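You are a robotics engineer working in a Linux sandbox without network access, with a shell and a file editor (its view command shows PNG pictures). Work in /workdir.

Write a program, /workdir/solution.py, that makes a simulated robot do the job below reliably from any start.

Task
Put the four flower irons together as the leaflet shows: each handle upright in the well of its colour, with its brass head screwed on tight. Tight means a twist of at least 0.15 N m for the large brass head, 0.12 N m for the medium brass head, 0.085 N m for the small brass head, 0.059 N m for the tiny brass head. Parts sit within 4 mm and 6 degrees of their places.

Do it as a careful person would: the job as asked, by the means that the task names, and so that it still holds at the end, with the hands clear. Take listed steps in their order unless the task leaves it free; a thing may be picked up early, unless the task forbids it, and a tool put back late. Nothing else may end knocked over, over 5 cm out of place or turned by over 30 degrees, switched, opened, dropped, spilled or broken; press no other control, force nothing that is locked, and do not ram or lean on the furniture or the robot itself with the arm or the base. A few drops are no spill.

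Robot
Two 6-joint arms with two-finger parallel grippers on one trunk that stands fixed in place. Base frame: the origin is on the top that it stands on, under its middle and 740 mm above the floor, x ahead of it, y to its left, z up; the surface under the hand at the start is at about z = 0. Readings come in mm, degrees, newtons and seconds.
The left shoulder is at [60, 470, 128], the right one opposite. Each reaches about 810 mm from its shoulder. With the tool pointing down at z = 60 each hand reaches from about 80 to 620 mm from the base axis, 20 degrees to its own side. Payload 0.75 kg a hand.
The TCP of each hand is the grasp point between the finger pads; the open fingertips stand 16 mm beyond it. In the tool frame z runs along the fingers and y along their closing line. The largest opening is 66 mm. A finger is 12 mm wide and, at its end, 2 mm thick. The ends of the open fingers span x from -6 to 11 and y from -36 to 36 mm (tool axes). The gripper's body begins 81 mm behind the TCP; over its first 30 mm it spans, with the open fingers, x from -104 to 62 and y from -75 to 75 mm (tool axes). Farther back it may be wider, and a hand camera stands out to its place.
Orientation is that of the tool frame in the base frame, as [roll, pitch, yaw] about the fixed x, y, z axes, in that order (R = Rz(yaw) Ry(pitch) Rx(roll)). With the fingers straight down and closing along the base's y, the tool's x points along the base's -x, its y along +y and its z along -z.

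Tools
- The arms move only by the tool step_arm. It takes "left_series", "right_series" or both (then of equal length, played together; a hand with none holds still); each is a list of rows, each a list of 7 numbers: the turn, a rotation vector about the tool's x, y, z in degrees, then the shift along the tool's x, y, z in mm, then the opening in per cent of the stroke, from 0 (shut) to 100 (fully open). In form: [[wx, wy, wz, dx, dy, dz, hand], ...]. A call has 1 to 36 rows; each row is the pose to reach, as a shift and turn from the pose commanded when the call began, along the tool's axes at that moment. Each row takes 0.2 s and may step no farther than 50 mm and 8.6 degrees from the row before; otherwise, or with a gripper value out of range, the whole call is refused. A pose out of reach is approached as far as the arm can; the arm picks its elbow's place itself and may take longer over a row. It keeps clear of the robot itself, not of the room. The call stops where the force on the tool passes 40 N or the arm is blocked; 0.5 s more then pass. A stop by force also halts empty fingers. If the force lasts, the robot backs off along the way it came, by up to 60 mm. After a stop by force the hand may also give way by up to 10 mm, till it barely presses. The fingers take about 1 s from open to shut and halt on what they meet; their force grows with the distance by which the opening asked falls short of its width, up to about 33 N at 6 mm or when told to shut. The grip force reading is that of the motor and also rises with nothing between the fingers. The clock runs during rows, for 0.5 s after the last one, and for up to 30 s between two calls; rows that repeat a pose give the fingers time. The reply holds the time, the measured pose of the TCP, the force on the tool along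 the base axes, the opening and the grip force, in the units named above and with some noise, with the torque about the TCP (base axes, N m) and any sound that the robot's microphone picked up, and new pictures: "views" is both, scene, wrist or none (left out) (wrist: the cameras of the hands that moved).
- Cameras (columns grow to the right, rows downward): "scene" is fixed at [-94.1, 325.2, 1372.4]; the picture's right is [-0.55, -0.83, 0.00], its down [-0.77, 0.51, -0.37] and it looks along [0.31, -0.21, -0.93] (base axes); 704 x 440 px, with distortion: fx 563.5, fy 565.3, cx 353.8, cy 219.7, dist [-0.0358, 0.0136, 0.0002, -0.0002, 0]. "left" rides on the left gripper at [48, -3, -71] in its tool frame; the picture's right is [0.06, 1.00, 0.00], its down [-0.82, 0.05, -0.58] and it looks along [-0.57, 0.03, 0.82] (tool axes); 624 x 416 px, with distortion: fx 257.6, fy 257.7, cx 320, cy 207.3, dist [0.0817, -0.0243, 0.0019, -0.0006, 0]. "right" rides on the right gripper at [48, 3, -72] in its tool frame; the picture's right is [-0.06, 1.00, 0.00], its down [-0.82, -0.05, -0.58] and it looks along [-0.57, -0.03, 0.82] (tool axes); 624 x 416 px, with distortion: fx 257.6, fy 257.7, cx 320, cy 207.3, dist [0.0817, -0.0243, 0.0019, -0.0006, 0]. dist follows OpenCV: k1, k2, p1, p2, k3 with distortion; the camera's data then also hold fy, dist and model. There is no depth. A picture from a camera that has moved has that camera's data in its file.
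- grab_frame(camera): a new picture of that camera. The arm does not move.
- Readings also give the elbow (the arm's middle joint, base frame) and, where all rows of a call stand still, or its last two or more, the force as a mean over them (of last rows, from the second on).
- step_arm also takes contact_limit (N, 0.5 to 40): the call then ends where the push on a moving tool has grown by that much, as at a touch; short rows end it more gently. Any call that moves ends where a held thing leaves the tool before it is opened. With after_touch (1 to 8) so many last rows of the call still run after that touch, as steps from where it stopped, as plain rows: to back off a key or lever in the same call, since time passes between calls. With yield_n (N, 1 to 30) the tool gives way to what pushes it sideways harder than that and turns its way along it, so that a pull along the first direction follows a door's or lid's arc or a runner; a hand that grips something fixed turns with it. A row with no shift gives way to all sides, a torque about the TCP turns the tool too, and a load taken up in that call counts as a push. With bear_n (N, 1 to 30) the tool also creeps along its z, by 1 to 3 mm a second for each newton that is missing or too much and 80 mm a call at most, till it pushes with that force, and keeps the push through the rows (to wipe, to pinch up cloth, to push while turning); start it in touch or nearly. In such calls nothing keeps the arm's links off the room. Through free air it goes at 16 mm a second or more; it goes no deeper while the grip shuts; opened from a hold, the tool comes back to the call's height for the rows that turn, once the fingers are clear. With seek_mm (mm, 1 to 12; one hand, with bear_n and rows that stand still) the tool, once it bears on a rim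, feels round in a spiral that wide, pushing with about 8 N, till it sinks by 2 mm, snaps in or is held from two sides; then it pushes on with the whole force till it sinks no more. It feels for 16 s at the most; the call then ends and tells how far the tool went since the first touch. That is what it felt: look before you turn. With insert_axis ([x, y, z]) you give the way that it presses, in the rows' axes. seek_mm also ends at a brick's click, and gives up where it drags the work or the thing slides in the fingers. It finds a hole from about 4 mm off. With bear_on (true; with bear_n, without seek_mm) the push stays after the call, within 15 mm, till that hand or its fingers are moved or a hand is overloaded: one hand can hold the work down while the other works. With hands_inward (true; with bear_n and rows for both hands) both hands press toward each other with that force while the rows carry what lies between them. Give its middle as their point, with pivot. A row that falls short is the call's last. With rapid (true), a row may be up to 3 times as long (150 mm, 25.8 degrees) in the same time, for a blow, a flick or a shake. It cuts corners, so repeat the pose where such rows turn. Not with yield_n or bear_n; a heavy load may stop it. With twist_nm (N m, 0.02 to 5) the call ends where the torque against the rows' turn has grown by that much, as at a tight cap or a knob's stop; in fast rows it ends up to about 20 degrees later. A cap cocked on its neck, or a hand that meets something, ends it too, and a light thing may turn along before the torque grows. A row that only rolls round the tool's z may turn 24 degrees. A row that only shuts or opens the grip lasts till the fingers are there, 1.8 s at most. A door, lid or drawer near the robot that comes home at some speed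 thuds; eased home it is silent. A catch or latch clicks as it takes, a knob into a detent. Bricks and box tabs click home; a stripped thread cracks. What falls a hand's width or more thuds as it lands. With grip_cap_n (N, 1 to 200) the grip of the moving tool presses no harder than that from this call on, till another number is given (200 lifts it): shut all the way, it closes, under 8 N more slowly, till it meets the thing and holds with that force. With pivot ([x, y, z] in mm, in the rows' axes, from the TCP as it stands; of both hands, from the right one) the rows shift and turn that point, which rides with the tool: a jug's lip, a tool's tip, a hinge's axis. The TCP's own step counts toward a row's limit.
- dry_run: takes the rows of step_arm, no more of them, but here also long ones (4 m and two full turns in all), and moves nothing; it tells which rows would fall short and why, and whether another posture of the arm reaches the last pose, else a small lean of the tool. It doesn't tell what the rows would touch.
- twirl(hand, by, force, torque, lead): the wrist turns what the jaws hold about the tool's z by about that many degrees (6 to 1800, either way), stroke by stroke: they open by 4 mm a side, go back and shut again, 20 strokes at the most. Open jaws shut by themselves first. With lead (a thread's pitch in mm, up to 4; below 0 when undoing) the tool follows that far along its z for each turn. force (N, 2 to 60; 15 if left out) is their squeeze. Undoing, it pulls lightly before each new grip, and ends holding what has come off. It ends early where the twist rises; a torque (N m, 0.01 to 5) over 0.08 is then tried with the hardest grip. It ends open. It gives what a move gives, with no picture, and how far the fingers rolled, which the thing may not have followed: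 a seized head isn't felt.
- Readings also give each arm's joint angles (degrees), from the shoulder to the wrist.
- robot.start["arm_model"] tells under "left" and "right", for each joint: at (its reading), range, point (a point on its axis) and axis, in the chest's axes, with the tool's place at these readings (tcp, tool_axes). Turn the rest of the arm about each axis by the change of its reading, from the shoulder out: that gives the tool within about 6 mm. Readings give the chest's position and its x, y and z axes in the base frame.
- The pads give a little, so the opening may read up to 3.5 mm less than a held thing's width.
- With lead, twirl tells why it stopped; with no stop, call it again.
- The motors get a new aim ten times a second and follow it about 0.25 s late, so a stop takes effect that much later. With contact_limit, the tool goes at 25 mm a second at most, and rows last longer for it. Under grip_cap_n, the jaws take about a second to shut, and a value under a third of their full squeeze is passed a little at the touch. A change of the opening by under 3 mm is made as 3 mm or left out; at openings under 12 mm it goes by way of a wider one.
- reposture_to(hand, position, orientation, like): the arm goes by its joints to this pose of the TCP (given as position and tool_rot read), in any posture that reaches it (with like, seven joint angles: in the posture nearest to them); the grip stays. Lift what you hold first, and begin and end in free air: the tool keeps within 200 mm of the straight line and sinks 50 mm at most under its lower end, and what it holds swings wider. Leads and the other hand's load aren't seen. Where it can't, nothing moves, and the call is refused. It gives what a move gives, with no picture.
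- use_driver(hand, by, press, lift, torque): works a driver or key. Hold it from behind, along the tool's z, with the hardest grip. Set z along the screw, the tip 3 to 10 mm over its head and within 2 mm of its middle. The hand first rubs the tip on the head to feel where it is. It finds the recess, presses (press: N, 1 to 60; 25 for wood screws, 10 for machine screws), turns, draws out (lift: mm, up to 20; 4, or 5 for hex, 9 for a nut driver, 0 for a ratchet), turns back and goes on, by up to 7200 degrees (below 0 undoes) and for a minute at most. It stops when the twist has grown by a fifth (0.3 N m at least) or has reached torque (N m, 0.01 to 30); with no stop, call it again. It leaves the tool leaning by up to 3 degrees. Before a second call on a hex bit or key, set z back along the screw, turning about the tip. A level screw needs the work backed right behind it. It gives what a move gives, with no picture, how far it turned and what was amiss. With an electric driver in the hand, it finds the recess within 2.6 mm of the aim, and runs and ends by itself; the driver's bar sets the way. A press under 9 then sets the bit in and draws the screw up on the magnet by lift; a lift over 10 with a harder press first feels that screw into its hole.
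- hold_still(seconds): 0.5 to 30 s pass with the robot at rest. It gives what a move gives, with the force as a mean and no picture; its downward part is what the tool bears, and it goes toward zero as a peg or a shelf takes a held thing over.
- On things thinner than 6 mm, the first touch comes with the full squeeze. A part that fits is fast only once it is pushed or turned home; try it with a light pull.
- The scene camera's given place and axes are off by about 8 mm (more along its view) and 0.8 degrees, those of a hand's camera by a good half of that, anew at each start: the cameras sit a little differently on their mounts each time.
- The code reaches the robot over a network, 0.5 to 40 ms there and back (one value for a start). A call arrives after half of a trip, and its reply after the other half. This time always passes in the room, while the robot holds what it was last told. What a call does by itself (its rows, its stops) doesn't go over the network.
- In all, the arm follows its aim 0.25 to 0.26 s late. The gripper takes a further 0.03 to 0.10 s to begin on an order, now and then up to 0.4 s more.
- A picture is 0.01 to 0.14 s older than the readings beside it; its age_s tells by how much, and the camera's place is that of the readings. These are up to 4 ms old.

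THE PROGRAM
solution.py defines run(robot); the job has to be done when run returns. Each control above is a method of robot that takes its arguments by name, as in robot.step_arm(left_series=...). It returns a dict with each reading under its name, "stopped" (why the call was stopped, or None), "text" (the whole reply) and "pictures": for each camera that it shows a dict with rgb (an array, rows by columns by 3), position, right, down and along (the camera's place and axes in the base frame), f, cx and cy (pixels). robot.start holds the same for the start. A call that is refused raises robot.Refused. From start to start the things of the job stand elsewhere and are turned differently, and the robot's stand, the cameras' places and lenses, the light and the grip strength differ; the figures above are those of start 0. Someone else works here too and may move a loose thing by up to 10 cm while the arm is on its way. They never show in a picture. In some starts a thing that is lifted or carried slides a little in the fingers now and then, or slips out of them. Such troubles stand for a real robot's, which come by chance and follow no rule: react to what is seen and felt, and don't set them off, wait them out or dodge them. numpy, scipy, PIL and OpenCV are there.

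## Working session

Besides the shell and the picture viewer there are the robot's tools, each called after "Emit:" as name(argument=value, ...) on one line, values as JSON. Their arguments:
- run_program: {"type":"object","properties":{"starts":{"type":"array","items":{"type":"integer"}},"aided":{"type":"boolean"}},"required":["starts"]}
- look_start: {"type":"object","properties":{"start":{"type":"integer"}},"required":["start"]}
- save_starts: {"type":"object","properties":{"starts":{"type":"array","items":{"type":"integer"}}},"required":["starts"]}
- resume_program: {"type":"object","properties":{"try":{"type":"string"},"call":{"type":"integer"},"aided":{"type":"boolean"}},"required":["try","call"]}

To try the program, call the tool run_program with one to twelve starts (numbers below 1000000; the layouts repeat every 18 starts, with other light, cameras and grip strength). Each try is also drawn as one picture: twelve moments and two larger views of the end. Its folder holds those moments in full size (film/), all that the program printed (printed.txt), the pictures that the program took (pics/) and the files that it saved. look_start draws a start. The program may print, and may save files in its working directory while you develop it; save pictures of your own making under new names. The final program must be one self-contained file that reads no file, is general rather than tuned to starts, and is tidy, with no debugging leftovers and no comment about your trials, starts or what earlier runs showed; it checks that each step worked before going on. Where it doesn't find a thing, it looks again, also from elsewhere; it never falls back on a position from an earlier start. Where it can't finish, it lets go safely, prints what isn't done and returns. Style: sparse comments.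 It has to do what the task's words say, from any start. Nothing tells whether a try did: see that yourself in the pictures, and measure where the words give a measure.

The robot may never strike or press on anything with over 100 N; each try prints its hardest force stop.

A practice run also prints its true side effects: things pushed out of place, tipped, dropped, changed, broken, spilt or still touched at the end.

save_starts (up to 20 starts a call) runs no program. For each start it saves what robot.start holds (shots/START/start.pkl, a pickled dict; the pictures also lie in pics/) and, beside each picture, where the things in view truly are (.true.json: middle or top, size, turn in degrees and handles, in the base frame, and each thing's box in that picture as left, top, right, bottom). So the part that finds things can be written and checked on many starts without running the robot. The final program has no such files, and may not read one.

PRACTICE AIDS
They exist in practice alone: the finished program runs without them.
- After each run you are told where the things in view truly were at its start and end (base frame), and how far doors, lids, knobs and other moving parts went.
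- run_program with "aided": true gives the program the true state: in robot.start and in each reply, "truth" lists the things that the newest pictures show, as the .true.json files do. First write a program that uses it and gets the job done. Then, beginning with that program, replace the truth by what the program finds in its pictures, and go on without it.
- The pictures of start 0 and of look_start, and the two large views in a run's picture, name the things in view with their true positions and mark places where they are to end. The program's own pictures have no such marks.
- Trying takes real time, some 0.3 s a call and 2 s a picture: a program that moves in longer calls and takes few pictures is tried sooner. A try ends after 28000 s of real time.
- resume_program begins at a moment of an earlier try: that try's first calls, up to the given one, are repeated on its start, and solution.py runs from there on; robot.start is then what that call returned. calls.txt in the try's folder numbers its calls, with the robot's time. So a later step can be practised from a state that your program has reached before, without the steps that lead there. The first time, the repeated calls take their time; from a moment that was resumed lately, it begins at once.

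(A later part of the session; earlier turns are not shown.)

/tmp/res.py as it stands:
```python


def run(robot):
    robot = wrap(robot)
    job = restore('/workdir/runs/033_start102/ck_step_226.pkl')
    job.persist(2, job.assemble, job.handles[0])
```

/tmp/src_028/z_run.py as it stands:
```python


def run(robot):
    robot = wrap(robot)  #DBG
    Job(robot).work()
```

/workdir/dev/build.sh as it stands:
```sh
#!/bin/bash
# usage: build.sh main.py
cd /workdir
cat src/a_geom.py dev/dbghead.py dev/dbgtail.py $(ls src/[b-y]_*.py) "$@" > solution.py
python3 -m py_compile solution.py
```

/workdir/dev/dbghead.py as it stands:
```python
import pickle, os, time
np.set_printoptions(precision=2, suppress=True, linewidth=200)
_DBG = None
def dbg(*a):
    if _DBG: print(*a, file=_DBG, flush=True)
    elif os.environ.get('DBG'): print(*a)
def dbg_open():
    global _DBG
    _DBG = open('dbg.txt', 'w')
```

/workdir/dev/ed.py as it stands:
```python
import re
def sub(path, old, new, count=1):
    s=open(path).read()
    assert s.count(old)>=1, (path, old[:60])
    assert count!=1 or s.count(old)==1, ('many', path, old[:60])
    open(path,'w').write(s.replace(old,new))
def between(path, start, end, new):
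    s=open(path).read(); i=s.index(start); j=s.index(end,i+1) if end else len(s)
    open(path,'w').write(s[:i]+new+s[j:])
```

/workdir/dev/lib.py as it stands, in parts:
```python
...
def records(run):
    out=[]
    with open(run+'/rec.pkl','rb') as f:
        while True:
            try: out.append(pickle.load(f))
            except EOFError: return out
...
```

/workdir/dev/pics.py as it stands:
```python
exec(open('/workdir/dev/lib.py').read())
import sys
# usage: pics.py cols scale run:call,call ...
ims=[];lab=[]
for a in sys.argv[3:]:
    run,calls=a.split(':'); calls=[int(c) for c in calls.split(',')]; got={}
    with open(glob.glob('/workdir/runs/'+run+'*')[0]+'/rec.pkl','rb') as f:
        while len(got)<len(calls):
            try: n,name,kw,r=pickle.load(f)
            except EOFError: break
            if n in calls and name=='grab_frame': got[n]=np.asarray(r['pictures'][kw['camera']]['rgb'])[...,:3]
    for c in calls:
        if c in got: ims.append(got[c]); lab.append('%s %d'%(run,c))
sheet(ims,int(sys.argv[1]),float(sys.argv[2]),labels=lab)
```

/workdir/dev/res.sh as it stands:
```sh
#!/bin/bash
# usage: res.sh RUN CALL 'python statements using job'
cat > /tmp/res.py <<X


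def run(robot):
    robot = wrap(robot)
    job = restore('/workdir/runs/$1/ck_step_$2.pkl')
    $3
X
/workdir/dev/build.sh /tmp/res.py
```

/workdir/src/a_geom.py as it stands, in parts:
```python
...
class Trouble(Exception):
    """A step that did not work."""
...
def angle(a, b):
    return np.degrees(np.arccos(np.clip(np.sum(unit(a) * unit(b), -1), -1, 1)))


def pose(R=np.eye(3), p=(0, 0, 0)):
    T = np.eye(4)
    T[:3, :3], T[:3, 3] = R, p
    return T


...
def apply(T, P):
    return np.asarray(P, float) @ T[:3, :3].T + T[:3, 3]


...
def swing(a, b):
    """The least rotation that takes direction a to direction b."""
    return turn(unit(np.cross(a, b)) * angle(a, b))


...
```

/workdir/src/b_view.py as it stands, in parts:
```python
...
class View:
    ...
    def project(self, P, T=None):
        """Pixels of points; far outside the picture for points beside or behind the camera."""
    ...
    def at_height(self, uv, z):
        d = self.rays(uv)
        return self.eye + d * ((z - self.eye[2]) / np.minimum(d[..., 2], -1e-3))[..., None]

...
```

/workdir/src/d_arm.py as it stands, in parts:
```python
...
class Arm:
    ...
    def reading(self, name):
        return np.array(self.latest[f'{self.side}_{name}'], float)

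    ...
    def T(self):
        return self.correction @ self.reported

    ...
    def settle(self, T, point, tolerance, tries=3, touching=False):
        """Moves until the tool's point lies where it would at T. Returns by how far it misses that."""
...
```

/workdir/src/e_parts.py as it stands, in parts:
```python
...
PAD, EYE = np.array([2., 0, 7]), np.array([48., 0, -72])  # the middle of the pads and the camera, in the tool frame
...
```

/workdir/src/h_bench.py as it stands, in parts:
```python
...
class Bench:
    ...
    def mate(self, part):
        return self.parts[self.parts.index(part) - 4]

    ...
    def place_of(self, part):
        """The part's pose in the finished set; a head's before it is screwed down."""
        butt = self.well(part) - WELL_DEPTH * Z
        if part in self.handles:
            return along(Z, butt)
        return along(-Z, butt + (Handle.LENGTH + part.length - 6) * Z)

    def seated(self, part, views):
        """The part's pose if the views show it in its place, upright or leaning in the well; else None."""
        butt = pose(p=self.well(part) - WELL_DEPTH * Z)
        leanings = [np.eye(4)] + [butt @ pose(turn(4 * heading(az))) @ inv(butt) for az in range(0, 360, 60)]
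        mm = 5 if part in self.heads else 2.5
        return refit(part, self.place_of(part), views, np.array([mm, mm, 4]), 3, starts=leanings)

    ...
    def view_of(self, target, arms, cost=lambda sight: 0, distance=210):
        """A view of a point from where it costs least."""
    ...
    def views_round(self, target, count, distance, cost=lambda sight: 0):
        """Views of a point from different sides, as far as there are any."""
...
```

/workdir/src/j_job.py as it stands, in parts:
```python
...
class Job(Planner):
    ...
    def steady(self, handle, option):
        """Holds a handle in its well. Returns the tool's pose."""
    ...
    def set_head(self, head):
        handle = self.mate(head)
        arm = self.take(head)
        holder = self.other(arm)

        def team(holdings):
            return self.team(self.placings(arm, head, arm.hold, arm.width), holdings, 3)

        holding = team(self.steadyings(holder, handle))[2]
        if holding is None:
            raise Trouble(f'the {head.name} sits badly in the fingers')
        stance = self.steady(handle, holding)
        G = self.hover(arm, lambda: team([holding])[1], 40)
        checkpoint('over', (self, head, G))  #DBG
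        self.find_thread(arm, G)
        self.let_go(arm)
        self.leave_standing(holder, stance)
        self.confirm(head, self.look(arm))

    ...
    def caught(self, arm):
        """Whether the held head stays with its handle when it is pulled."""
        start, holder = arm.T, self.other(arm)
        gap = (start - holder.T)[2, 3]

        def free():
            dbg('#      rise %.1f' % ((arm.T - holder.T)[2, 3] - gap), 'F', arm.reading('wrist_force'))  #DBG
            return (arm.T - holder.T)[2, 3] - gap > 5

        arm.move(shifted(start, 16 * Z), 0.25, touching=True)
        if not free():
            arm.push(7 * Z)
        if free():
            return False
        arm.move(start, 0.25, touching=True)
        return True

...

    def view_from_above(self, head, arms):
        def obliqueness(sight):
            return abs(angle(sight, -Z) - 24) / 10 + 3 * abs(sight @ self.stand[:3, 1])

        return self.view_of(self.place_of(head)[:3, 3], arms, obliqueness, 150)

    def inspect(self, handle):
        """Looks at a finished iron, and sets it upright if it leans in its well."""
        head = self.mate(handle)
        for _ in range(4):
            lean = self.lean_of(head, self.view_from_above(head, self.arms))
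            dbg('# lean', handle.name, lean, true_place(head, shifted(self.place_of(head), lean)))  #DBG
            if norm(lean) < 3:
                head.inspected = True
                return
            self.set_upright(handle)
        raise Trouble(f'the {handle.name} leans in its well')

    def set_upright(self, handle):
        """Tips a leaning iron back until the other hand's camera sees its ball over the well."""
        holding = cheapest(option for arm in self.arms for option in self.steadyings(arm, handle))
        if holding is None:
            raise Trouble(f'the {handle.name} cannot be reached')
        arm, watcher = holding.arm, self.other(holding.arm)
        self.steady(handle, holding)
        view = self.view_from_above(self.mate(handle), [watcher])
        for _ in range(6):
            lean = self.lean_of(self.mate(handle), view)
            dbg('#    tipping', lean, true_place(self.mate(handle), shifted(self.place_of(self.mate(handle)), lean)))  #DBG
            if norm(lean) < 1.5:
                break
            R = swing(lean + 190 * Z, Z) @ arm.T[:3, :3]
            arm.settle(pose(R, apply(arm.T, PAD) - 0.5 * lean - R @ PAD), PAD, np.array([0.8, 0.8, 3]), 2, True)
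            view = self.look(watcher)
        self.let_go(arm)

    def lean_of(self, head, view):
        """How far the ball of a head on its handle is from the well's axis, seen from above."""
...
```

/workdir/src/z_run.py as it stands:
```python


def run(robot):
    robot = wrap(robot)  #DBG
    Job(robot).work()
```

```bash
cd /workdir && export OMP_NUM_THREADS=1 && cat > /tmp/e.py <<'E'
exec(open('/workdir/dev/ed.py').read())
p='src/j_job.py'
between(p,"    def lean_of(","    # ---- the whole job",'''    def lean_of(self, head, view):
        """How far the ball of a head on its handle is from the well's axis, seen from above."""
        place, seen = self.place_of(head)[:3, 3], self.seated(head, [view])
        if seen is None:
            head.lost = True
            raise Trouble(f'the {head.name} is not on its handle')
        return (view.at_height(view.project(seen[:3, 3]), place[2] - 2 * head.tightened) - place) * [1, 1, 0]

''')
E
python3 /tmp/e.py; dev/res.sh 033_start102 226 'job.persist(2, job.assemble, job.handles[0])'
```

```text
(no output)
```

Emit:
resume_program(try="033_start102", call=226, aided=true)

```text
start 102: the program ran to its end; ended at 392 s after 26 calls; force stops 0; side effects: none; picture: runs/035_start102/film.png
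truly, at the start (base frame, mm): red iron handle middle [336.0, 343.0, 22.0], turned -58.0 degrees; green iron handle middle [273.0, 445.0, 22.0], turned -58.0 degrees; blue iron handle middle [368.0, 292.0, 22.0], turned -58.0 degrees; yellow iron handle middle [305.0, 394.0, 22.0], turned -58.0 degrees; large brass head middle [157.0, -141.0, 13.0], turned -30.0 degrees; medium brass head middle [312.0, -305.0, 10.0], turned 164.0 degrees; small brass head middle [429.0, 41.0, 8.0], turned -141.0 degrees; tiny brass head middle [426.0, -238.0, 45.0], turned -89.0 degrees; drilled block middle [426.0, -208.0, 21.0], turned -89.0 degrees; leaflet middle [610.0, 7.0, 133.0], turned -89.0 degrees; handle rest middle [320.0, 369.0, 7.0], turned -58.0 degrees
truly, at the end (base frame, mm): red iron handle middle [334.0, 120.0, 76.0], turned 133.0 degrees; green iron handle middle [273.0, 445.0, 22.0], turned -58.0 degrees; blue iron handle middle [368.0, 292.0, 22.0], turned -58.0 degrees; yellow iron handle middle [305.0, 394.0, 22.0], turned -58.0 degrees; large brass head middle [333.0, 120.0, 182.0], turned -83.0 degrees; medium brass head middle [312.0, -305.0, 10.0], turned 164.0 degrees; small brass head middle [429.0, 41.0, 8.0], turned -141.0 degrees; tiny brass head middle [426.0, -238.0, 45.0], turned -89.0 degrees; leaflet middle [610.0, 7.0, 133.0], turned -89.0 degrees; handle rest middle [320.0, 369.0, 7.0], turned -58.0 degrees; drilled block middle [426.0, -208.0, 21.0], turned -89.0 degrees
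```

```bash
cd /workdir && grep -v refit runs/035_start102/dbg.txt | cut -c1-200
```

```text
=== checkpoint step call 226
   left 7 rows at [324.73 123.   284.34] lag [ 2.79 -2.27 -7.56] F [ 4.3 -4.2  2.3] w 52.2 0.1 t 357.5  
   [call 228 picture {'camera': 'left'}]
# lean red handle [-10.64  -8.42  -0.  ] TRUE off [2. 0. 3.] at [323.0, 112.0, 182.0] tilt 5
# steady red handle left cost 1.0883370057232664 tool z [ 0.91  0.33 -0.26]
   left 3 rows at [325.02 122.69 284.86] lag [ 3.09 -2.57 -7.06] F [ 4.3 -4.9  2.6] w 48.2 0.0 t 359.5  {'grip_cap_n': 200}
   right 22 rows at [ 195.75 -402.43  305.02] lag [-1.63 -1.28  3.32] F [1.4 1.4 2.1] w 43.9 0.0 t 364.5  
   left 18 rows at [299.79 109.95 124.05] lag [ 1.85 -0.93  3.58] F [-0.6 -0.1  2. ] w 48.2 0.0 t 368.7  
   [call 232 picture {'camera': 'left'}]
   left 3 rows at [324.02 114.89 111.4 ] lag [ 0.64 -1.    2.82] F [ 0.6 -1.2  2.1] w 48.2 0.2 t 369.9  
     settle [-1.63  0.04 -0.66]
   left 3 rows at [324.17 114.64 110.99] lag [ 0.84 -1.2   2.42] F [-0.7 -0.5  3.1] w 26.3 33.0 t 371.5  {'grip_cap_n': 200}
   right 15 rows at [284.13  46.61 281.95] lag [-1.07 -6.68 -0.52] F [-2.7 -6.3 -2. ] w 43.9 0.0 t 375.1  
   [call 236 picture {'camera': 'right'}]
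#    tipping [-12.19 -10.01  -0.  ] TRUE off [-0. -1.  3.] at [324.0, 112.0, 182.0] tilt 4
   left 3 rows at [329.01 119.92 111.02] lag [-0.11 -0.92 -3.99] F [ 1.6 -5.8 -2. ] w 26.3 32.4 t 376.4  
     settle [-1.72  0.08 -0.42]
   left 1 rows at [328.97 120.05 111.04] lag [-0.78  1.19 -6.26] F [ 1.2  0.4 -1.7] w 26.3 32.9 t 377.1  
     settle [-1.77  0.23 -0.39]
   [call 239 picture {'camera': 'right'}]
#    tipping [-2.19  0.09 -0.  ] TRUE off [2. 1. 3.] at [332.0, 120.0, 182.0] tilt 1
   left 1 rows at [329.04 119.8  111.08] lag [-0.12  0.97 -5.41] F [ 1.  -1.  -2.1] w 26.3 33.2 t 378.1  
     settle [-1.04 -0.22  0.02]
   left 1 rows at [328.94 119.82 111.08] lag [-0.23  0.98 -5.42] F [ 0.5 -1.7 -1.6] w 26.3 32.9 t 378.9  
     settle [-1.15 -0.19  0.01]
   [call 242 picture {'camera': 'right'}]
#    tipping [-2.29 -0.13 -0.  ] TRUE off [2. 1. 3.] at [332.0, 120.0, 182.0] tilt 1
   left 1 rows at [328.91 119.62 111.08] lag [-0.2   1.   -5.46] F [ 1.4 -1.8 -1.4] w 26.3 33.0 t 379.8  
     settle [-1.18 -0.26 -0.02]
   left 1 rows at [328.96 119.64 111.11] lag [-0.2   1.01 -5.47] F [ 0.9 -1.6 -2.1] w 26.3 33.5 t 380.6  
     settle [-1.13 -0.25  0.01]
   [call 245 picture {'camera': 'right'}]
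#    tipping [-2.14 -0.38 -0.  ] TRUE off [2. 1. 3.] at [332.0, 120.0, 182.0] tilt 1
   left 1 rows at [329.4  119.85 111.08] lag [ 0.26  1.2  -5.51] F [ 0.3  0.2 -0.3] w 26.3 33.6 t 381.5  
     settle [-0.65  0.01 -0.06]
   [call 247 picture {'camera': 'right'}]
#    tipping [-1.23 -0.11 -0.  ] TRUE off [2. 1. 3.] at [333.0, 120.0, 182.0] tilt 0
   left 3 rows at [329.45 119.87 111.2 ] lag [ 0.26  1.2  -5.41] F [ 0.1  0.8 -1.7] w 46.4 0.1 t 383.1  {'grip_cap_n': 200}
   left 3 rows at [295.73 109.49 120.38] lag [ 3.71  3.49 -9.2 ] F [ 0.9 -0.8 -3.1] w 46.4 0.0 t 384.2  
   right 13 rows at [ 199.61 -397.5   306.66] lag [-1.03  1.05  0.55] F [0.8 0.1 2.4] w 43.9 0.0 t 387.5  
   left 17 rows at [321.1  122.82 286.81] lag [ -0.34  -1.81 -10.6 ] F [ 0.  -1.7 -2.2] w 46.4 0.1 t 391.5  
   [call 252 picture {'camera': 'left'}]
# lean red handle [ 0.41  0.85 -0.  ] TRUE off [3. 2. 3.] at [333.0, 120.0, 182.0] tilt 0
=== checkpoint step call 252
```

```bash
cd /workdir && dev/res.sh 033_start101 586 'job.persist(2, job.assemble, job.handles[2])'
```

```text
(no output)
```

Emit:
resume_program(try="033_start101", call=586, aided=true)

```text
start 101: the program ran to its end; ended at 866 s after 20 calls; force stops 0; side effects: none; picture: runs/036_start101/film.png
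truly, at the start (base frame, mm): red iron handle middle [304.0, 322.0, 22.0], turned -103.0 degrees; green iron handle middle [331.0, 439.0, 22.0], turned -103.0 degrees; blue iron handle middle [291.0, 263.0, 22.0], turned -103.0 degrees; yellow iron handle middle [317.0, 380.0, 22.0], turned -103.0 degrees; large brass head middle [482.0, -260.0, 13.0], turned 82.0 degrees; medium brass head middle [331.0, -137.0, 10.0], turned 169.0 degrees; small brass head middle [182.0, -335.0, 8.0], turned -42.0 degrees; tiny brass head middle [358.0, -325.0, 45.0], turned -90.0 degrees; drilled block middle [358.0, -295.0, 21.0], turned -90.0 degrees; handle rest middle [311.0, 351.0, 7.0], turned -103.0 degrees; leaflet middle [625.0, 85.0, 133.0], turned -92.0 degrees
truly, at the end (base frame, mm): red iron handle middle [333.0, 118.0, 76.0], turned 146.0 degrees; green iron handle middle [333.0, 53.0, 76.0], turned -90.0 degrees; blue iron handle middle [334.0, -12.0, 76.0], turned -64.0 degrees; yellow iron handle middle [317.0, 380.0, 22.0], turned -103.0 degrees; large brass head middle [333.0, 118.0, 182.0], turned -58.0 degrees; medium brass head middle [333.0, 53.0, 177.0], turned -81.0 degrees; small brass head middle [333.0, -12.0, 174.0], turned -94.0 degrees; tiny brass head middle [358.0, -325.0, 45.0], turned -90.0 degrees; drilled block middle [358.0, -295.0, 21.0], turned -90.0 degrees; leaflet middle [625.0, 85.0, 133.0], turned -92.0 degrees; handle rest middle [311.0, 351.0, 7.0], turned -103.0 degrees
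```

```bash
cd /workdir && grep '^#' runs/036_start101/dbg.txt | cut -c1-200; dev/res.sh 030_start27 396 'job.persist(2, job.assemble, job.handles[1])'
```

```text
# lean blue handle [-5.11 -4.21 -0.  ] TRUE off [ 3. -0.  3.] at [329.0, -16.0, 174.0] tilt 2
# steady blue handle right cost 1.3310471315072716 tool z [-0.74  0.62 -0.26]
#    tipping [-3.   -3.32 -0.  ] TRUE off [5. 2. 2.] at [329.0, -17.0, 175.0] tilt 2
#    tipping [ 1.31 -1.69 -0.  ] TRUE off [ 8.  1. -1.] at [330.0, -15.0, 178.0] tilt 1
#    tipping [ 0.53 -0.55 -0.  ] TRUE off [ 9.  1. -4.] at [328.0, -13.0, 181.0] tilt 2
# lean blue handle [ 1.25  2.21 -0.  ] TRUE off [5. 2. 3.] at [333.0, -12.0, 174.0] tilt 0
```

Emit:
resume_program(try="030_start27", call=396, aided=true)

```text
start 27: the program ran to its end; ended at 626 s after 18 calls; force stops 0; side effects: none; picture: runs/037_start27/film.png
truly, at the start (base frame, mm): red iron handle middle [331.0, 378.0, 22.0], turned -83.0 degrees; green iron handle middle [315.0, 497.0, 22.0], turned -83.0 degrees; blue iron handle middle [338.0, 318.0, 22.0], turned -83.0 degrees; yellow iron handle middle [323.0, 437.0, 22.0], turned -83.0 degrees; large brass head middle [369.0, 113.0, 13.0], turned -152.0 degrees; medium brass head middle [444.0, -293.0, 10.0], turned -81.0 degrees; small brass head middle [105.0, -332.0, 8.0], turned -121.0 degrees; tiny brass head middle [300.0, -277.0, 45.0], turned -90.0 degrees; leaflet middle [499.0, 36.0, 133.0], turned -85.0 degrees; drilled block middle [300.0, -247.0, 21.0], turned -90.0 degrees; handle rest middle [327.0, 407.0, 7.0], turned -83.0 degrees
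truly, at the end (base frame, mm): red iron handle middle [283.0, 170.0, 76.0], turned -66.0 degrees; green iron handle middle [282.0, 103.0, 76.0], turned -75.0 degrees; blue iron handle middle [338.0, 318.0, 22.0], turned -83.0 degrees; yellow iron handle middle [323.0, 437.0, 22.0], turned -83.0 degrees; large brass head middle [283.0, 170.0, 182.0], turned -14.0 degrees; medium brass head middle [282.0, 104.0, 177.0], turned -76.0 degrees; small brass head middle [105.0, -332.0, 8.0], turned -121.0 degrees; tiny brass head middle [300.0, -277.0, 45.0], turned -90.0 degrees; leaflet middle [499.0, 36.0, 133.0], turned -85.0 degrees; drilled block middle [300.0, -247.0, 21.0], turned -90.0 degrees; handle rest middle [327.0, 408.0, 7.0], turned -83.0 degrees
```

```bash
cd /workdir && grep '^#' runs/037_start27/dbg.txt | cut -c1-200; grep -B3 -A12 'TROUBLE' runs/033_start105/dbg.txt | cut -c1-170 | head -5; grep '^#' runs/033_start105/dbg.txt | grep -A32 'pick tiny' | cut -c1-170 | head -50
```

```text
# lean green handle [10.72  7.24 -0.  ] TRUE off [2. 1. 3.] at [293.0, 109.0, 177.0] tilt 5
# steady green handle left cost 1.4678249025555035 tool z [ 0.8   0.46 -0.37]
#    tipping [12.15  6.93 -0.  ] TRUE off [3. 1. 3.] at [293.0, 109.0, 177.0] tilt 4
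#    tipping [ 0.06  0.85 -0.  ] TRUE off [2. 1. 3.] at [282.0, 103.0, 177.0] tilt 0
# lean green handle [-2.26 -0.9  -0.  ] TRUE off [ 0. -1.  3.] at [282.0, 103.0, 177.0] tilt 0
      refit yellow handle 26 shift [ 5.37 -0.84  4.18] axis [ 0.29 -2.58 -0.  ] 17 0.32
      bore [-1.5  5. ] 0.45
#   gauge [ 12.7  -10.99  10.59] bore [233.78 -19.09 143.84] clues 2 res 1.0 tilt 11.4 TRUE [13.67 -7.38  1.  ] tilts 12 4
# TROUBLE the tiny head has turned in the fingers 
   right 3 rows at [236.84 -34.87 233.43] lag [-2.31 -1.91 -8.85] F [-1.2  1.7 -3.3] w 14.0 32.5 t 843.1  
# pick tiny head right cost 1.1 axis [-0.91  0.    0.42] tool z [-0.77  0.48 -0.42] 38.0
# steady yellow handle left cost 2.97214080992485 tool z [-0.87 -0.32 -0.37]
# hover cost 1.1 tool z [-0.28  0.86 -0.42]
#   gauge [-4.86  1.92 10.99] bore [229.28 -24.76 139.66] clues 3 res 1.2 tilt 3.2 TRUE [-4.07  2.77  8.31] tilts 2 0
#      pecked [ 2.94  2.   -4.38]
#      rise 0.3 F [ 1.2  1.8 -9.1]
#      rise 12.9 F [-0.2 -0.1 -4.9]
#   gauge [ 1.73 -0.6   7.42] bore [227.34 -28.78 143.38] clues 3 res 3.6 tilt 3.2 TRUE [-1.32 -2.01 -6.69] tilts 1 1
#   gauge [ 0.58 -2.73  9.5 ] bore [228.34 -27.2  144.95] clues 3 res 2.9 tilt 1.1 TRUE [-0.82 -2.68 -2.74] tilts 3 1
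#      pecked [ 1.34  5.67 -0.51]
#      rise 8.7 F [ 0.3 -0.1 -4. ]
#      rise 8.7 F [ 0.3 -0.1 -4. ]
#   gauge [ -1.16 -11.1    9.7 ] bore [229.66 -22.52 146.  ] clues 2 res 1.2 tilt 5.0 TRUE [-1.6  -6.95  0.39] tilts 2 1
#      pecked [3.77 8.23 1.69]
#      rise 12.4 F [-0.7  0.9 -3.9]
#      rise 12.4 F [-0.7  0.9 -3.9]
#   gauge [-2.59 -0.57 15.06] bore [235.06 -24.11 144.06] clues 3 res 3.1 tilt 3.0 TRUE [ 1.64 -0.08  5.3 ] tilts 3 3
#   gauge [ 0.32  0.19 15.15] bore [234.86 -22.89 142.68] clues 3 res 3.5 tilt 1.2 TRUE [4.78 0.78 2.26] tilts 1 3
#      pecked [-4.63  9.16  2.28]
#      rise 7.7 F [-0.9 -0.1 -3.6]
#      rise 7.7 F [-0.9 -0.1 -3.6]
#   gauge [ 12.7  -10.99  10.59] bore [233.78 -19.09 143.84] clues 2 res 1.0 tilt 11.4 TRUE [13.67 -7.38  1.  ] tilts 12 4
# TROUBLE the tiny head has turned in the fingers 
#      rise 14.5 F [-1.2  1.7 -3.3]
#      rise 14.5 F [-1.2  1.7 -3.3]
# lay down tiny head [ 399.09 -278.84   18.95]
# pick tiny head right cost 2.2 axis [-0.98 -0.    0.17] tool z [ 0.04 -0.06 -1.  ] 29.0
# steady yellow handle left cost 3.150935021773662 tool z [-0.87 -0.32 -0.37]
# hover cost 1.5 tool z [-0.14  0.97 -0.17]
#   gauge [-0.21 -0.86 11.59] bore [229.79 -20.25 140.14] clues 3 res 1.6 tilt 3.3 TRUE [-1.32  1.18  8.31] tilts 2 1
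#      pecked [ 4.05  2.94 -4.91]
#      rise 0.6 F [ 1.   1.1 -8.6]
#      rise 0.9 F [  1.3   1.1 -10.2]
# confirm tiny head (array([ 1.73,  3.  , -0.92]), np.float64(2.613346692885084))
# tighten tiny head left cost 1.9292956288819543 tool z [-0.  0. -1.]
# steady yellow handle right cost 1.4958559543169019 tool z [-0.48  0.84 -0.26]
#    stroke idle 0.047 twist 0.000 w 12.0 [231.25 -28.13 202.79] 
#    stroke idle 0.050 twist 0.000 w 14.3 [229.57 -29.09 212.75] 
#    stroke idle 0.052 twist 0.000 w 14.3 [229.13 -24.92 213.7 ] 
#      checked 0.09347433567063616
#    stroke idle 0.048 twist 0.093 w 12.6 [232.02 -25.87 201.62] TRUE head [233.0, -30.0, 171.0] -155.0 1 handle [234.0, -29.0, 76.0] 135.0 1
# lean yellow handle [ 0.03  1.03 -0.  ]
# lean red handle [ 0.44  0.2  -0.  ]
# lean green handle [ 1.01  0.08 -0.  ]
# lean blue handle [-0.01  0.05 -0.  ]
```

```bash
cd /workdir && export OMP_NUM_THREADS=1 && n=$(grep -n '^# pick tiny' runs/033_start105/dbg.txt | head -1 | cut -d: -f1); sed -n "$((n+18)),$((n+95))p" runs/033_start105/dbg.txt | cut -c1-175
```

```text
   left 3 rows at [195.41 401.89 300.3 ] lag [-1.84  0.59 -0.53] F [ 0.7 -0.3  1.6] w 48.4 0.0 t 773.2  {'grip_cap_n': 200}
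   left 27 rows at [265.46 -15.44 113.26] lag [ 5.27  1.71 -1.73] F [-6.5  7.8  0.5] w 48.4 0.0 t 779.3  
   [call 530 picture {'camera': 'left'}]
      refit yellow handle 10 shift [-0.42 -0.6   0.35] axis [-0.77 -0.33 -0.01] 56 0.92
   left 4 rows at [233.68 -26.75 108.81] lag [  4.56   0.15 -12.77] F [ 7.3 -7.8 -0.9] w 48.4 0.1 t 780.7  
     settle [-1.36 -0.59 -4.02]
   left 1 rows at [233.22 -26.38 113.08] lag [ -0.62  -1.5  -12.66] F [ 4.9 -6.7 -1.1] w 48.4 0.0 t 781.4  
     settle [-1.81 -0.22  0.25]
   left 3 rows at [233.43 -26.64 113.76] lag [ -0.42  -1.7  -11.96] F [ 5.9 -7.4 -0.1] w 26.3 31.9 t 782.9  {'grip_cap_n': 200}
# hover cost 1.1 tool z [-0.28  0.86 -0.42]
   right 14 rows at [230.99 -40.17 245.66] lag [-1.09 -6.35 -1.83] F [-2.9 -4.1 -2.1] w 14.3 31.9 t 786.3  
   [call 535 picture {'camera': 'right'}]
      refit tiny head 10 shift [ 0.29  0.06 -0.32] axis [ 0.02  1.39 -0.01] 44 0.59
      refit tiny head 26 shift [ 0.29  0.06 -0.31] axis [ 0.02  1.39 -0.01] 44 0.59
    hold [ 1.98 -0.16  9.1 ] [-0.91  0.03  0.42] slant 64.89661936029773 w 14.3 0.5945945945945946
=== checkpoint over call 535
   right 3 rows at [233.94 -31.4  224.99] lag [ 2.93 -3.45  5.94] F [ 0.5 -0.4  2. ] w 14.3 31.9 t 787.5  
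     settle [3.45 1.32 4.02]
   right 1 rows at [230.97 -31.13 219.73] lag [ 2.68 -1.87  4.93] F [1.  0.1 1.7] w 14.3 31.9 t 788.2  
     settle [-0.58  0.97 -1.27]
   [call 538 picture {'camera': 'right'}]
      refit tiny head 10 shift [-0.08  0.12  0.12] axis [-0.01 -2.97  0.01] 42 0.57
      refit tiny head 26 shift [-0.04  0.11  0.07] axis [-0.01 -3.    0.01] 42 0.57
    hold [ 1.91 -0.04  9.22] [-0.91 -0.02  0.42] slant 64.89584317043393 w 14.3 0.5675675675675675
   [call 539 picture {'camera': 'left'}]
      refit tiny head 10 shift [-4.41 -4.59  8.66] axis [-6.38 -1.57  0.74] 53 0.9
      refit tiny head 10 shift [-1.65 -3.07  3.5 ] axis [-22.23  -8.32   6.59] 36 0.6
      refit tiny head 10 shift [-6.92 -4.87 10.04] axis [-8.26 -3.33  1.19] 44 0.72
      refit tiny head 10 shift [-6.67 -5.31  7.92] axis [-2.3  -0.17  0.17] 53 0.83
      refit tiny head 10 shift [-2.83  2.2  -2.4 ] axis [ 5.45 20.83  3.52] 8 0.12
      refit tiny head 10 shift [-2.97 -3.46  2.59] axis [-20.87  -7.96   5.88] 35 0.57
      refit tiny head 10 shift [-5.99 -5.13  9.51] axis [-3.03 -0.4   0.25] 46 0.75
      refit yellow handle 10 shift [ 1.51 -2.54  3.22] axis [ 1.54 -0.69  0.01] 41 0.79
      bore [ 2. -3.] 0.82
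#   gauge [-4.86  1.92 10.99] bore [229.28 -24.76 139.66] clues 3 res 1.2 tilt 3.2 TRUE [-4.07  2.77  8.31] tilts 2 0
   right 3 rows at [232.37 -34.42 210.89] lag [ 3.51 -1.21 -2.3 ] F [4.3 4.3 0. ] w 14.3 31.6 t 789.8  
     settle [ 0.06 -1.41 -1.1 ]
   right 1 rows at [232.18 -34.52 210.69] lag [ 3.3  -1.36 -2.67] F [4.4 4.1 0.3] w 14.3 31.8 t 790.5  
     settle [-0.09 -1.49 -1.3 ]
   right 1 rows at [231.17 -34.63 210.39] lag [ 1.64 -2.67 -6.24] F [ 2.   0.5 -2.4] w 14.3 31.7 t 791.2  
     settle [-1.12 -1.6  -1.6 ]
      tip [-1.12 -1.6   1.4 ] F [ 2.   0.5 -2.4]
   right 3 rows at [231.39 -33.66 211.05] lag [ 1.84 -1.67  4.86] F [1.9 1.4 2.4] w 14.3 32.0 t 792.3  
      tip [0.13 0.74 2.2 ] F [1.9 1.4 2.4]
   right 1 rows at [231.28 -33.57 211.04] lag [ 1.74 -1.57  4.86] F [ 1.5 -0.4  1. ] w 14.3 31.9 t 793.0  
      tip [-2.03  0.32  2.21] F [ 1.5 -0.4  1. ]
   right 1 rows at [231.   -33.77 210.53] lag [ 1.44 -1.77  4.36] F [1.4 0.9 2.8] w 14.3 31.7 t 793.8  
      tip [1.92 1.47 1.78] F [1.4 0.9 2.8]
   right 1 rows at [230.68 -33.96 209.75] lag [ 1.14 -1.97  3.56] F [2.9 0.4 2.2] w 14.3 31.6 t 794.5  
   right 3 rows at [231.38 -33.98 208.53] lag [ 1.84 -1.97  6.36] F [ 0.6 -0.1  2.7] w 14.3 31.8 t 795.6  
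      tip [ 0.51  0.74 -0.28] F [ 0.6 -0.1  2.7]
   right 4 rows at [232.35 -32.64 204.47] lag [ 4.39 -0.69  2.26] F [3.7 2.  1.1] w 14.3 32.1 t 796.9  
#      pecked [ 2.94  2.   -4.38]
   right 3 rows at [230.14 -34.67 207.72] lag [  1.3   -3.73 -17.14] F [ 1.2  1.8 -9.1] w 14.3 32.1 t 798.0  
#      rise 0.3 F [ 1.2  1.8 -9.1]
   right 3 rows at [229.47 -34.6  221.05] lag [  0.7   -3.63 -10.94] F [-0.2 -0.1 -4.9] w 14.3 32.3 t 799.1  
#      rise 12.9 F [-0.2 -0.1 -4.9]
   right 7 rows at [230.64 -34.46 219.86] lag [-3.22 -2.03  2.59] F [-3.2 -3.7  0.3] w 14.3 31.8 t 801.1  
     settle [-1.84 -0.97 -1.06]
   [call 552 picture {'camera': 'right'}]
      refit tiny head 10 shift [ 0.07 -0.01 -0.08] axis [-0.01  0.47  0.01] 45 0.62
      refit tiny head 26 shift [ 0.07 -0.01 -0.07] axis [-0.01  0.48  0.01] 45 0.62
    hold [ 1.98 -0.05  9.13] [-0.9  -0.01  0.43] slant 64.23956416979193 w 14.3 0.625
   [call 553 picture {'camera': 'left'}]
      refit tiny head 10 shift [-1.71 -2.86  2.66] axis [-19.31  -8.05   3.9 ] 28 0.44
      refit tiny head 10 shift [-1.69 -2.77  2.53] axis [-18.91  -7.99   3.75] 27 0.42
      refit tiny head 10 shift [-1.61 -2.73  2.44] axis [-18.42  -7.77   3.55] 26 0.41
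      refit tiny head 10 shift [ 0.54 -1.82  0.02] axis [ 0.28 -1.18  0.01] 19 0.3
      refit tiny head 10 shift [ 0.24  2.31 -0.88] axis [-3.72 23.28  5.14] 5 0.08
      refit tiny head 10 shift [-2.9  -3.23  2.22] axis [-19.22  -8.28   3.9 ] 30 0.45
      refit tiny head 10 shift [-1.77 -2.86  2.77] axis [-20.24  -8.52   4.32] 27 0.42
      refit tiny head 26 shift [-1.8  -2.91  2.76] axis [-19.76  -8.25   4.1 ] 28 0.44
      refit tiny head 26 shift [-3.99 -1.38  7.41] axis [11.52  1.79  1.22] 32 0.52
      refit tiny head 26 shift [-2.13 -3.19  3.13] axis [-19.82  -8.05   4.09] 28 0.44
      refit tiny head 26 shift [-1.63 -2.79  2.54] axis [-19.1   -8.01   3.82] 28 0.44
      refit tiny head 26 shift [-6.5  -1.3  -4.45] axis [ 9.47 27.03  7.78] 7 0.09
      refit tiny head 26 shift [-3.72 -1.3   7.57] axis [11.15  1.7   1.14] 30 0.5
      refit tiny head 26 shift [-3.94 -1.34  7.28] axis [11.6   1.81  1.24] 33 0.53
```

```bash
cd /workdir && export OMP_NUM_THREADS=1 && cat > /tmp/t5.py <<'E'
exec(open('/workdir/dev/lib.py').read())
for n,name,kw,r in records('/workdir/runs/033_start105'):
    if 538<=n<=575:
        t={t['name']:t for t in r.get('truth',[]) or []}
        if 'left_position' in r: print(n,'L',r['left_position'],r['left_width'],r['left_wrist_force'],'R',r['right_position'],r['right_width'])
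        else: print(n,[ (k,t[k]['centre'],t[k]['tilt']) for k in ('tiny brass head','yellow iron handle') if k in t])
E
python3 /tmp/t5.py; python3 dev/pics.py 2 1 033_start105:538,539,552,553
```

```text
538 [('tiny brass head', [231.0, -26.0, 189.0], 2), ('yellow iron handle', [233.0, -29.0, 77.0], 0)]
539 [('tiny brass head', [231.0, -26.0, 189.0], 2), ('yellow iron handle', [233.0, -29.0, 77.0], 0)]
540 L [238.0, -34.7, 118.6] 26.0 [3.6, -5.4, 0.3] R [234.3, -37.5, 207.9] 14.3
541 L [238.1, -34.8, 118.4] 26.0 [3.9, -7.3, 0.2] R [234.1, -37.6, 207.7] 14.3
542 L [238.1, -34.8, 118.5] 26.0 [5.9, -7.3, 0.0] R [233.1, -37.7, 207.4] 14.3
543 L [238.1, -34.7, 118.6] 26.0 [5.5, -6.8, -0.5] R [233.3, -36.7, 208.1] 14.3
544 L [238.1, -34.7, 118.6] 26.0 [4.2, -6.4, 0.5] R [233.2, -36.6, 208.1] 14.3
545 L [239.2, -34.2, 118.6] 26.0 [5.4, -5.9, 0.0] R [232.9, -36.8, 207.6] 14.3
546 L [239.3, -34.2, 118.6] 26.0 [4.1, -5.5, -0.4] R [232.6, -37.0, 206.8] 14.3
547 L [239.3, -34.1, 118.7] 26.0 [4.4, -5.3, 0.2] R [233.3, -37.0, 205.6] 14.3
548 L [238.6, -33.8, 117.9] 26.0 [4.2, -3.6, 0.3] R [234.2, -35.2, 201.5] 14.3
549 L [237.2, -35.1, 120.9] 26.0 [3.1, -4.5, 0.1] R [232.0, -37.3, 204.6] 14.3
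550 L [237.2, -34.6, 121.6] 24.1 [3.4, -4.9, 0.1] R [231.4, -37.2, 217.8] 14.3
551 L [237.0, -34.4, 120.5] 24.1 [2.2, -3.6, 0.4] R [232.6, -37.5, 216.8] 14.3
552 [('tiny brass head', [231.0, -29.0, 189.0], 1), ('yellow iron handle', [233.0, -29.0, 92.0], 1)]
553 [('tiny brass head', [231.0, -29.0, 189.0], 1), ('yellow iron handle', [233.0, -29.0, 92.0], 1)]
554 L [237.2, -34.3, 120.6] 24.1 [1.9, -3.8, 0.2] R [233.4, -40.4, 220.2] 14.3
555 [('tiny brass head', [232.0, -31.0, 192.0], 3), ('yellow iron handle', [233.0, -29.0, 92.0], 1)]
556 [('tiny brass head', [232.0, -31.0, 193.0], 3), ('yellow iron handle', [233.0, -29.0, 92.0], 1)]
557 L [237.3, -34.2, 120.6] 24.1 [1.1, -2.1, 1.4] R [233.7, -39.8, 217.0] 14.3
558 L [237.3, -34.0, 120.2] 24.1 [1.1, -3.9, 0.1] R [233.8, -39.5, 216.6] 14.3
559 L [237.3, -33.9, 120.1] 24.1 [0.1, -3.4, -0.4] R [233.4, -39.7, 216.3] 14.3
560 L [238.0, -33.6, 117.2] 24.1 [0.3, -2.3, -2.0] R [233.9, -37.3, 213.6] 14.3
561 L [238.0, -33.6, 116.8] 24.1 [0.9, -2.9, -1.5] R [234.7, -37.1, 212.9] 14.3
562 L [238.2, -33.6, 116.6] 24.1 [0.9, -1.4, -2.2] R [233.1, -37.3, 212.3] 14.3
563 L [237.8, -33.7, 116.4] 24.1 [1.0, -2.8, -1.3] R [234.0, -37.0, 211.8] 14.3
564 L [237.8, -33.8, 116.1] 24.1 [0.5, -2.4, -1.9] R [234.1, -36.9, 211.4] 14.3
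565 L [237.8, -33.3, 114.6] 24.1 [-0.6, -3.0, -2.7] R [233.0, -35.9, 209.9] 14.3
566 L [236.6, -34.2, 118.9] 24.1 [0.2, -0.1, 1.0] R [228.9, -36.9, 222.7] 14.3
567 L [236.8, -34.2, 119.2] 24.1 [0.5, -1.8, 0.0] R [230.9, -40.4, 220.7] 14.3
568 [('tiny brass head', [229.0, -33.0, 194.0], 2), ('yellow iron handle', [232.0, -29.0, 90.0], 1)]
569 [('tiny brass head', [229.0, -33.0, 194.0], 2), ('yellow iron handle', [232.0, -29.0, 90.0], 1)]
570 L [238.0, -33.8, 119.2] 24.1 [0.8, -0.8, -0.7] R [235.8, -34.1, 219.8] 14.3
571 L [238.0, -33.7, 119.1] 24.1 [-0.3, -1.4, 0.2] R [235.9, -34.0, 219.7] 14.3
572 L [238.1, -33.3, 118.5] 24.1 [-0.1, -1.6, 0.7] R [236.1, -33.7, 219.2] 14.3
573 L [239.3, -32.1, 115.2] 24.1 [0.4, -1.6, -3.2] R [237.1, -31.2, 215.7] 14.3
574 L [239.2, -32.1, 114.5] 24.1 [-0.3, 0.8, -3.4] R [238.2, -30.7, 214.9] 14.3
575 L [240.8, -31.3, 114.6] 24.1 [0.1, 1.1, -3.4] R [236.1, -30.5, 214.2] 14.3
```

View /tmp/a.png

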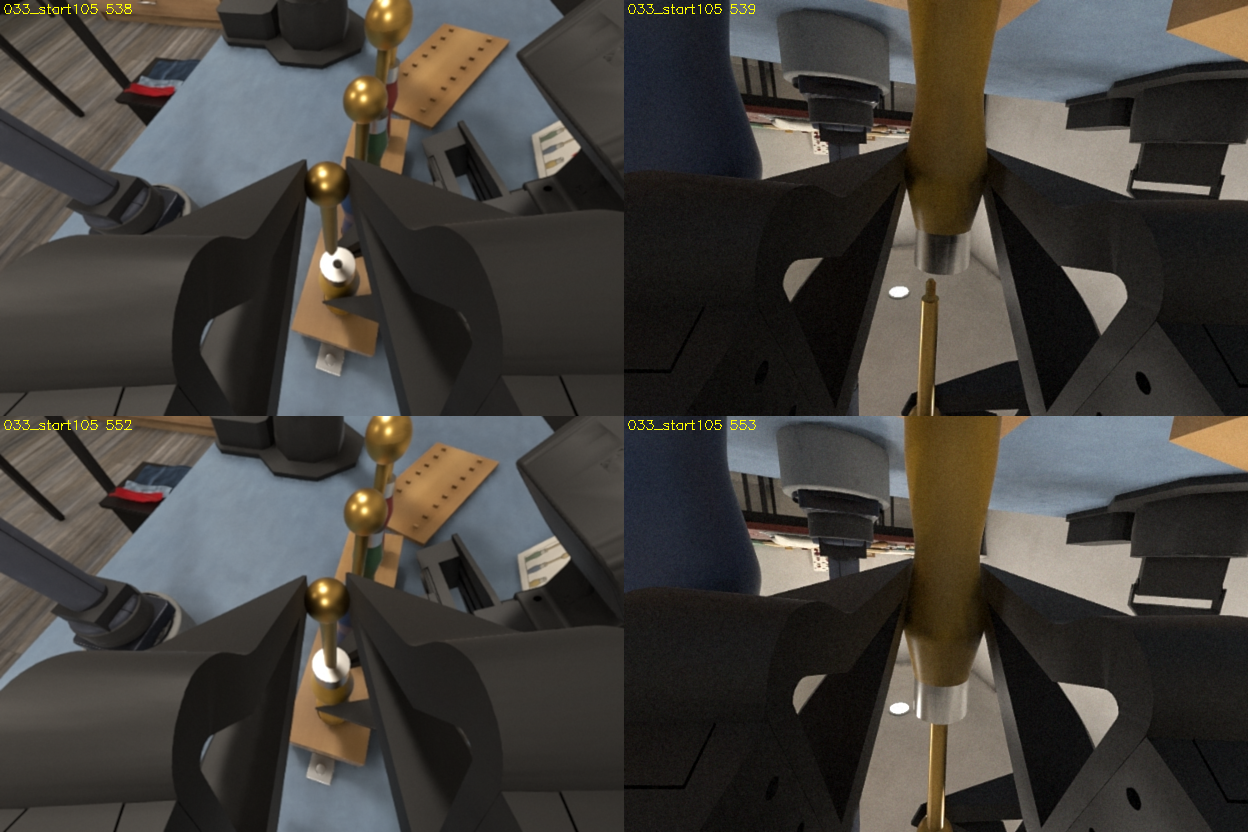

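```bash
cd /workdir && export OMP_NUM_THREADS=1 && cat > /tmp/e.py <<'E'
exec(open('/workdir/dev/ed.py').read())
p='src/j_job.py'
sub(p,"""        gap = (start - holder.T)[2, 3]

        def free():
            dbg('#      rise %.1f' % ((arm.T - holder.T)[2, 3] - gap), 'F', arm.reading('wrist_force'))  #DBG
            return (arm.T - holder.T)[2, 3] - gap > 5
""","""        gap, width = (start - holder.T)[2, 3], holder.width

        def free():
            dbg('#      rise %.1f' % ((arm.T - holder.T)[2, 3] - gap), 'F', arm.reading('wrist_force'), 'holder %.1f' % (holder.width - width))  #DBG
            # A handle that is dragged through the holding fingers changes their opening.
            return (arm.T - holder.T)[2, 3] - gap > 5 and abs(holder.width - width) < 0.8
""")
between(p,"    def view_from_above(self, head, arms):","    def inspect(self, handle):",'''    def from_above(self, sight):
        """The cost of a line of sight for seeing how an iron leans."""
        return abs(angle(sight, -Z) - 24) / 10 + 3 * abs(sight @ self.stand[:3, 1])

''')
sub(p,"""            lean = self.lean_of(head, self.view_from_above(head, self.arms))
""","""            views = self.views_round(self.place_of(head)[:3, 3], 2, 150, self.from_above)
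            if not views:
                raise Trouble(f'there is no free view of the {head.name}')
            dbg('#    leans', *[self.lean_of(head, view) for view in views], [v.arm.side for v in views])  #DBG
            lean = np.mean([self.lean_of(head, view) for view in views], 0)
""")
sub(p,"""        self.steady(handle, holding)
        view = self.view_from_above(self.mate(handle), [watcher])
""","""        head, height = self.mate(handle), apply(self.steady(handle, holding), PAD)[2]
        view = self.view_of(self.place_of(head)[:3, 3], [watcher], self.from_above, 150)
""")
sub(p,"""            lean = self.lean_of(self.mate(handle), view)
""","""            lean = self.lean_of(head, view)
""")
sub(p,"""            R = swing(lean + 190 * Z, Z) @ arm.T[:3, :3]
            arm.settle(pose(R, apply(arm.T, PAD) - 0.5 * lean - R @ PAD), PAD, np.array([0.8, 0.8, 3]), 2, True)
""","""            R, target = swing(lean + 190 * Z, Z) @ arm.T[:3, :3], np.r_[(apply(arm.T, PAD) - lean / 2)[:2], height]
            arm.settle(pose(R, target - R @ PAD), PAD, np.array([0.8, 0.8, 2]), 2)
""")
E
python3 /tmp/e.py; dev/build.sh src/z_run.py
```

```text
(no output)
```

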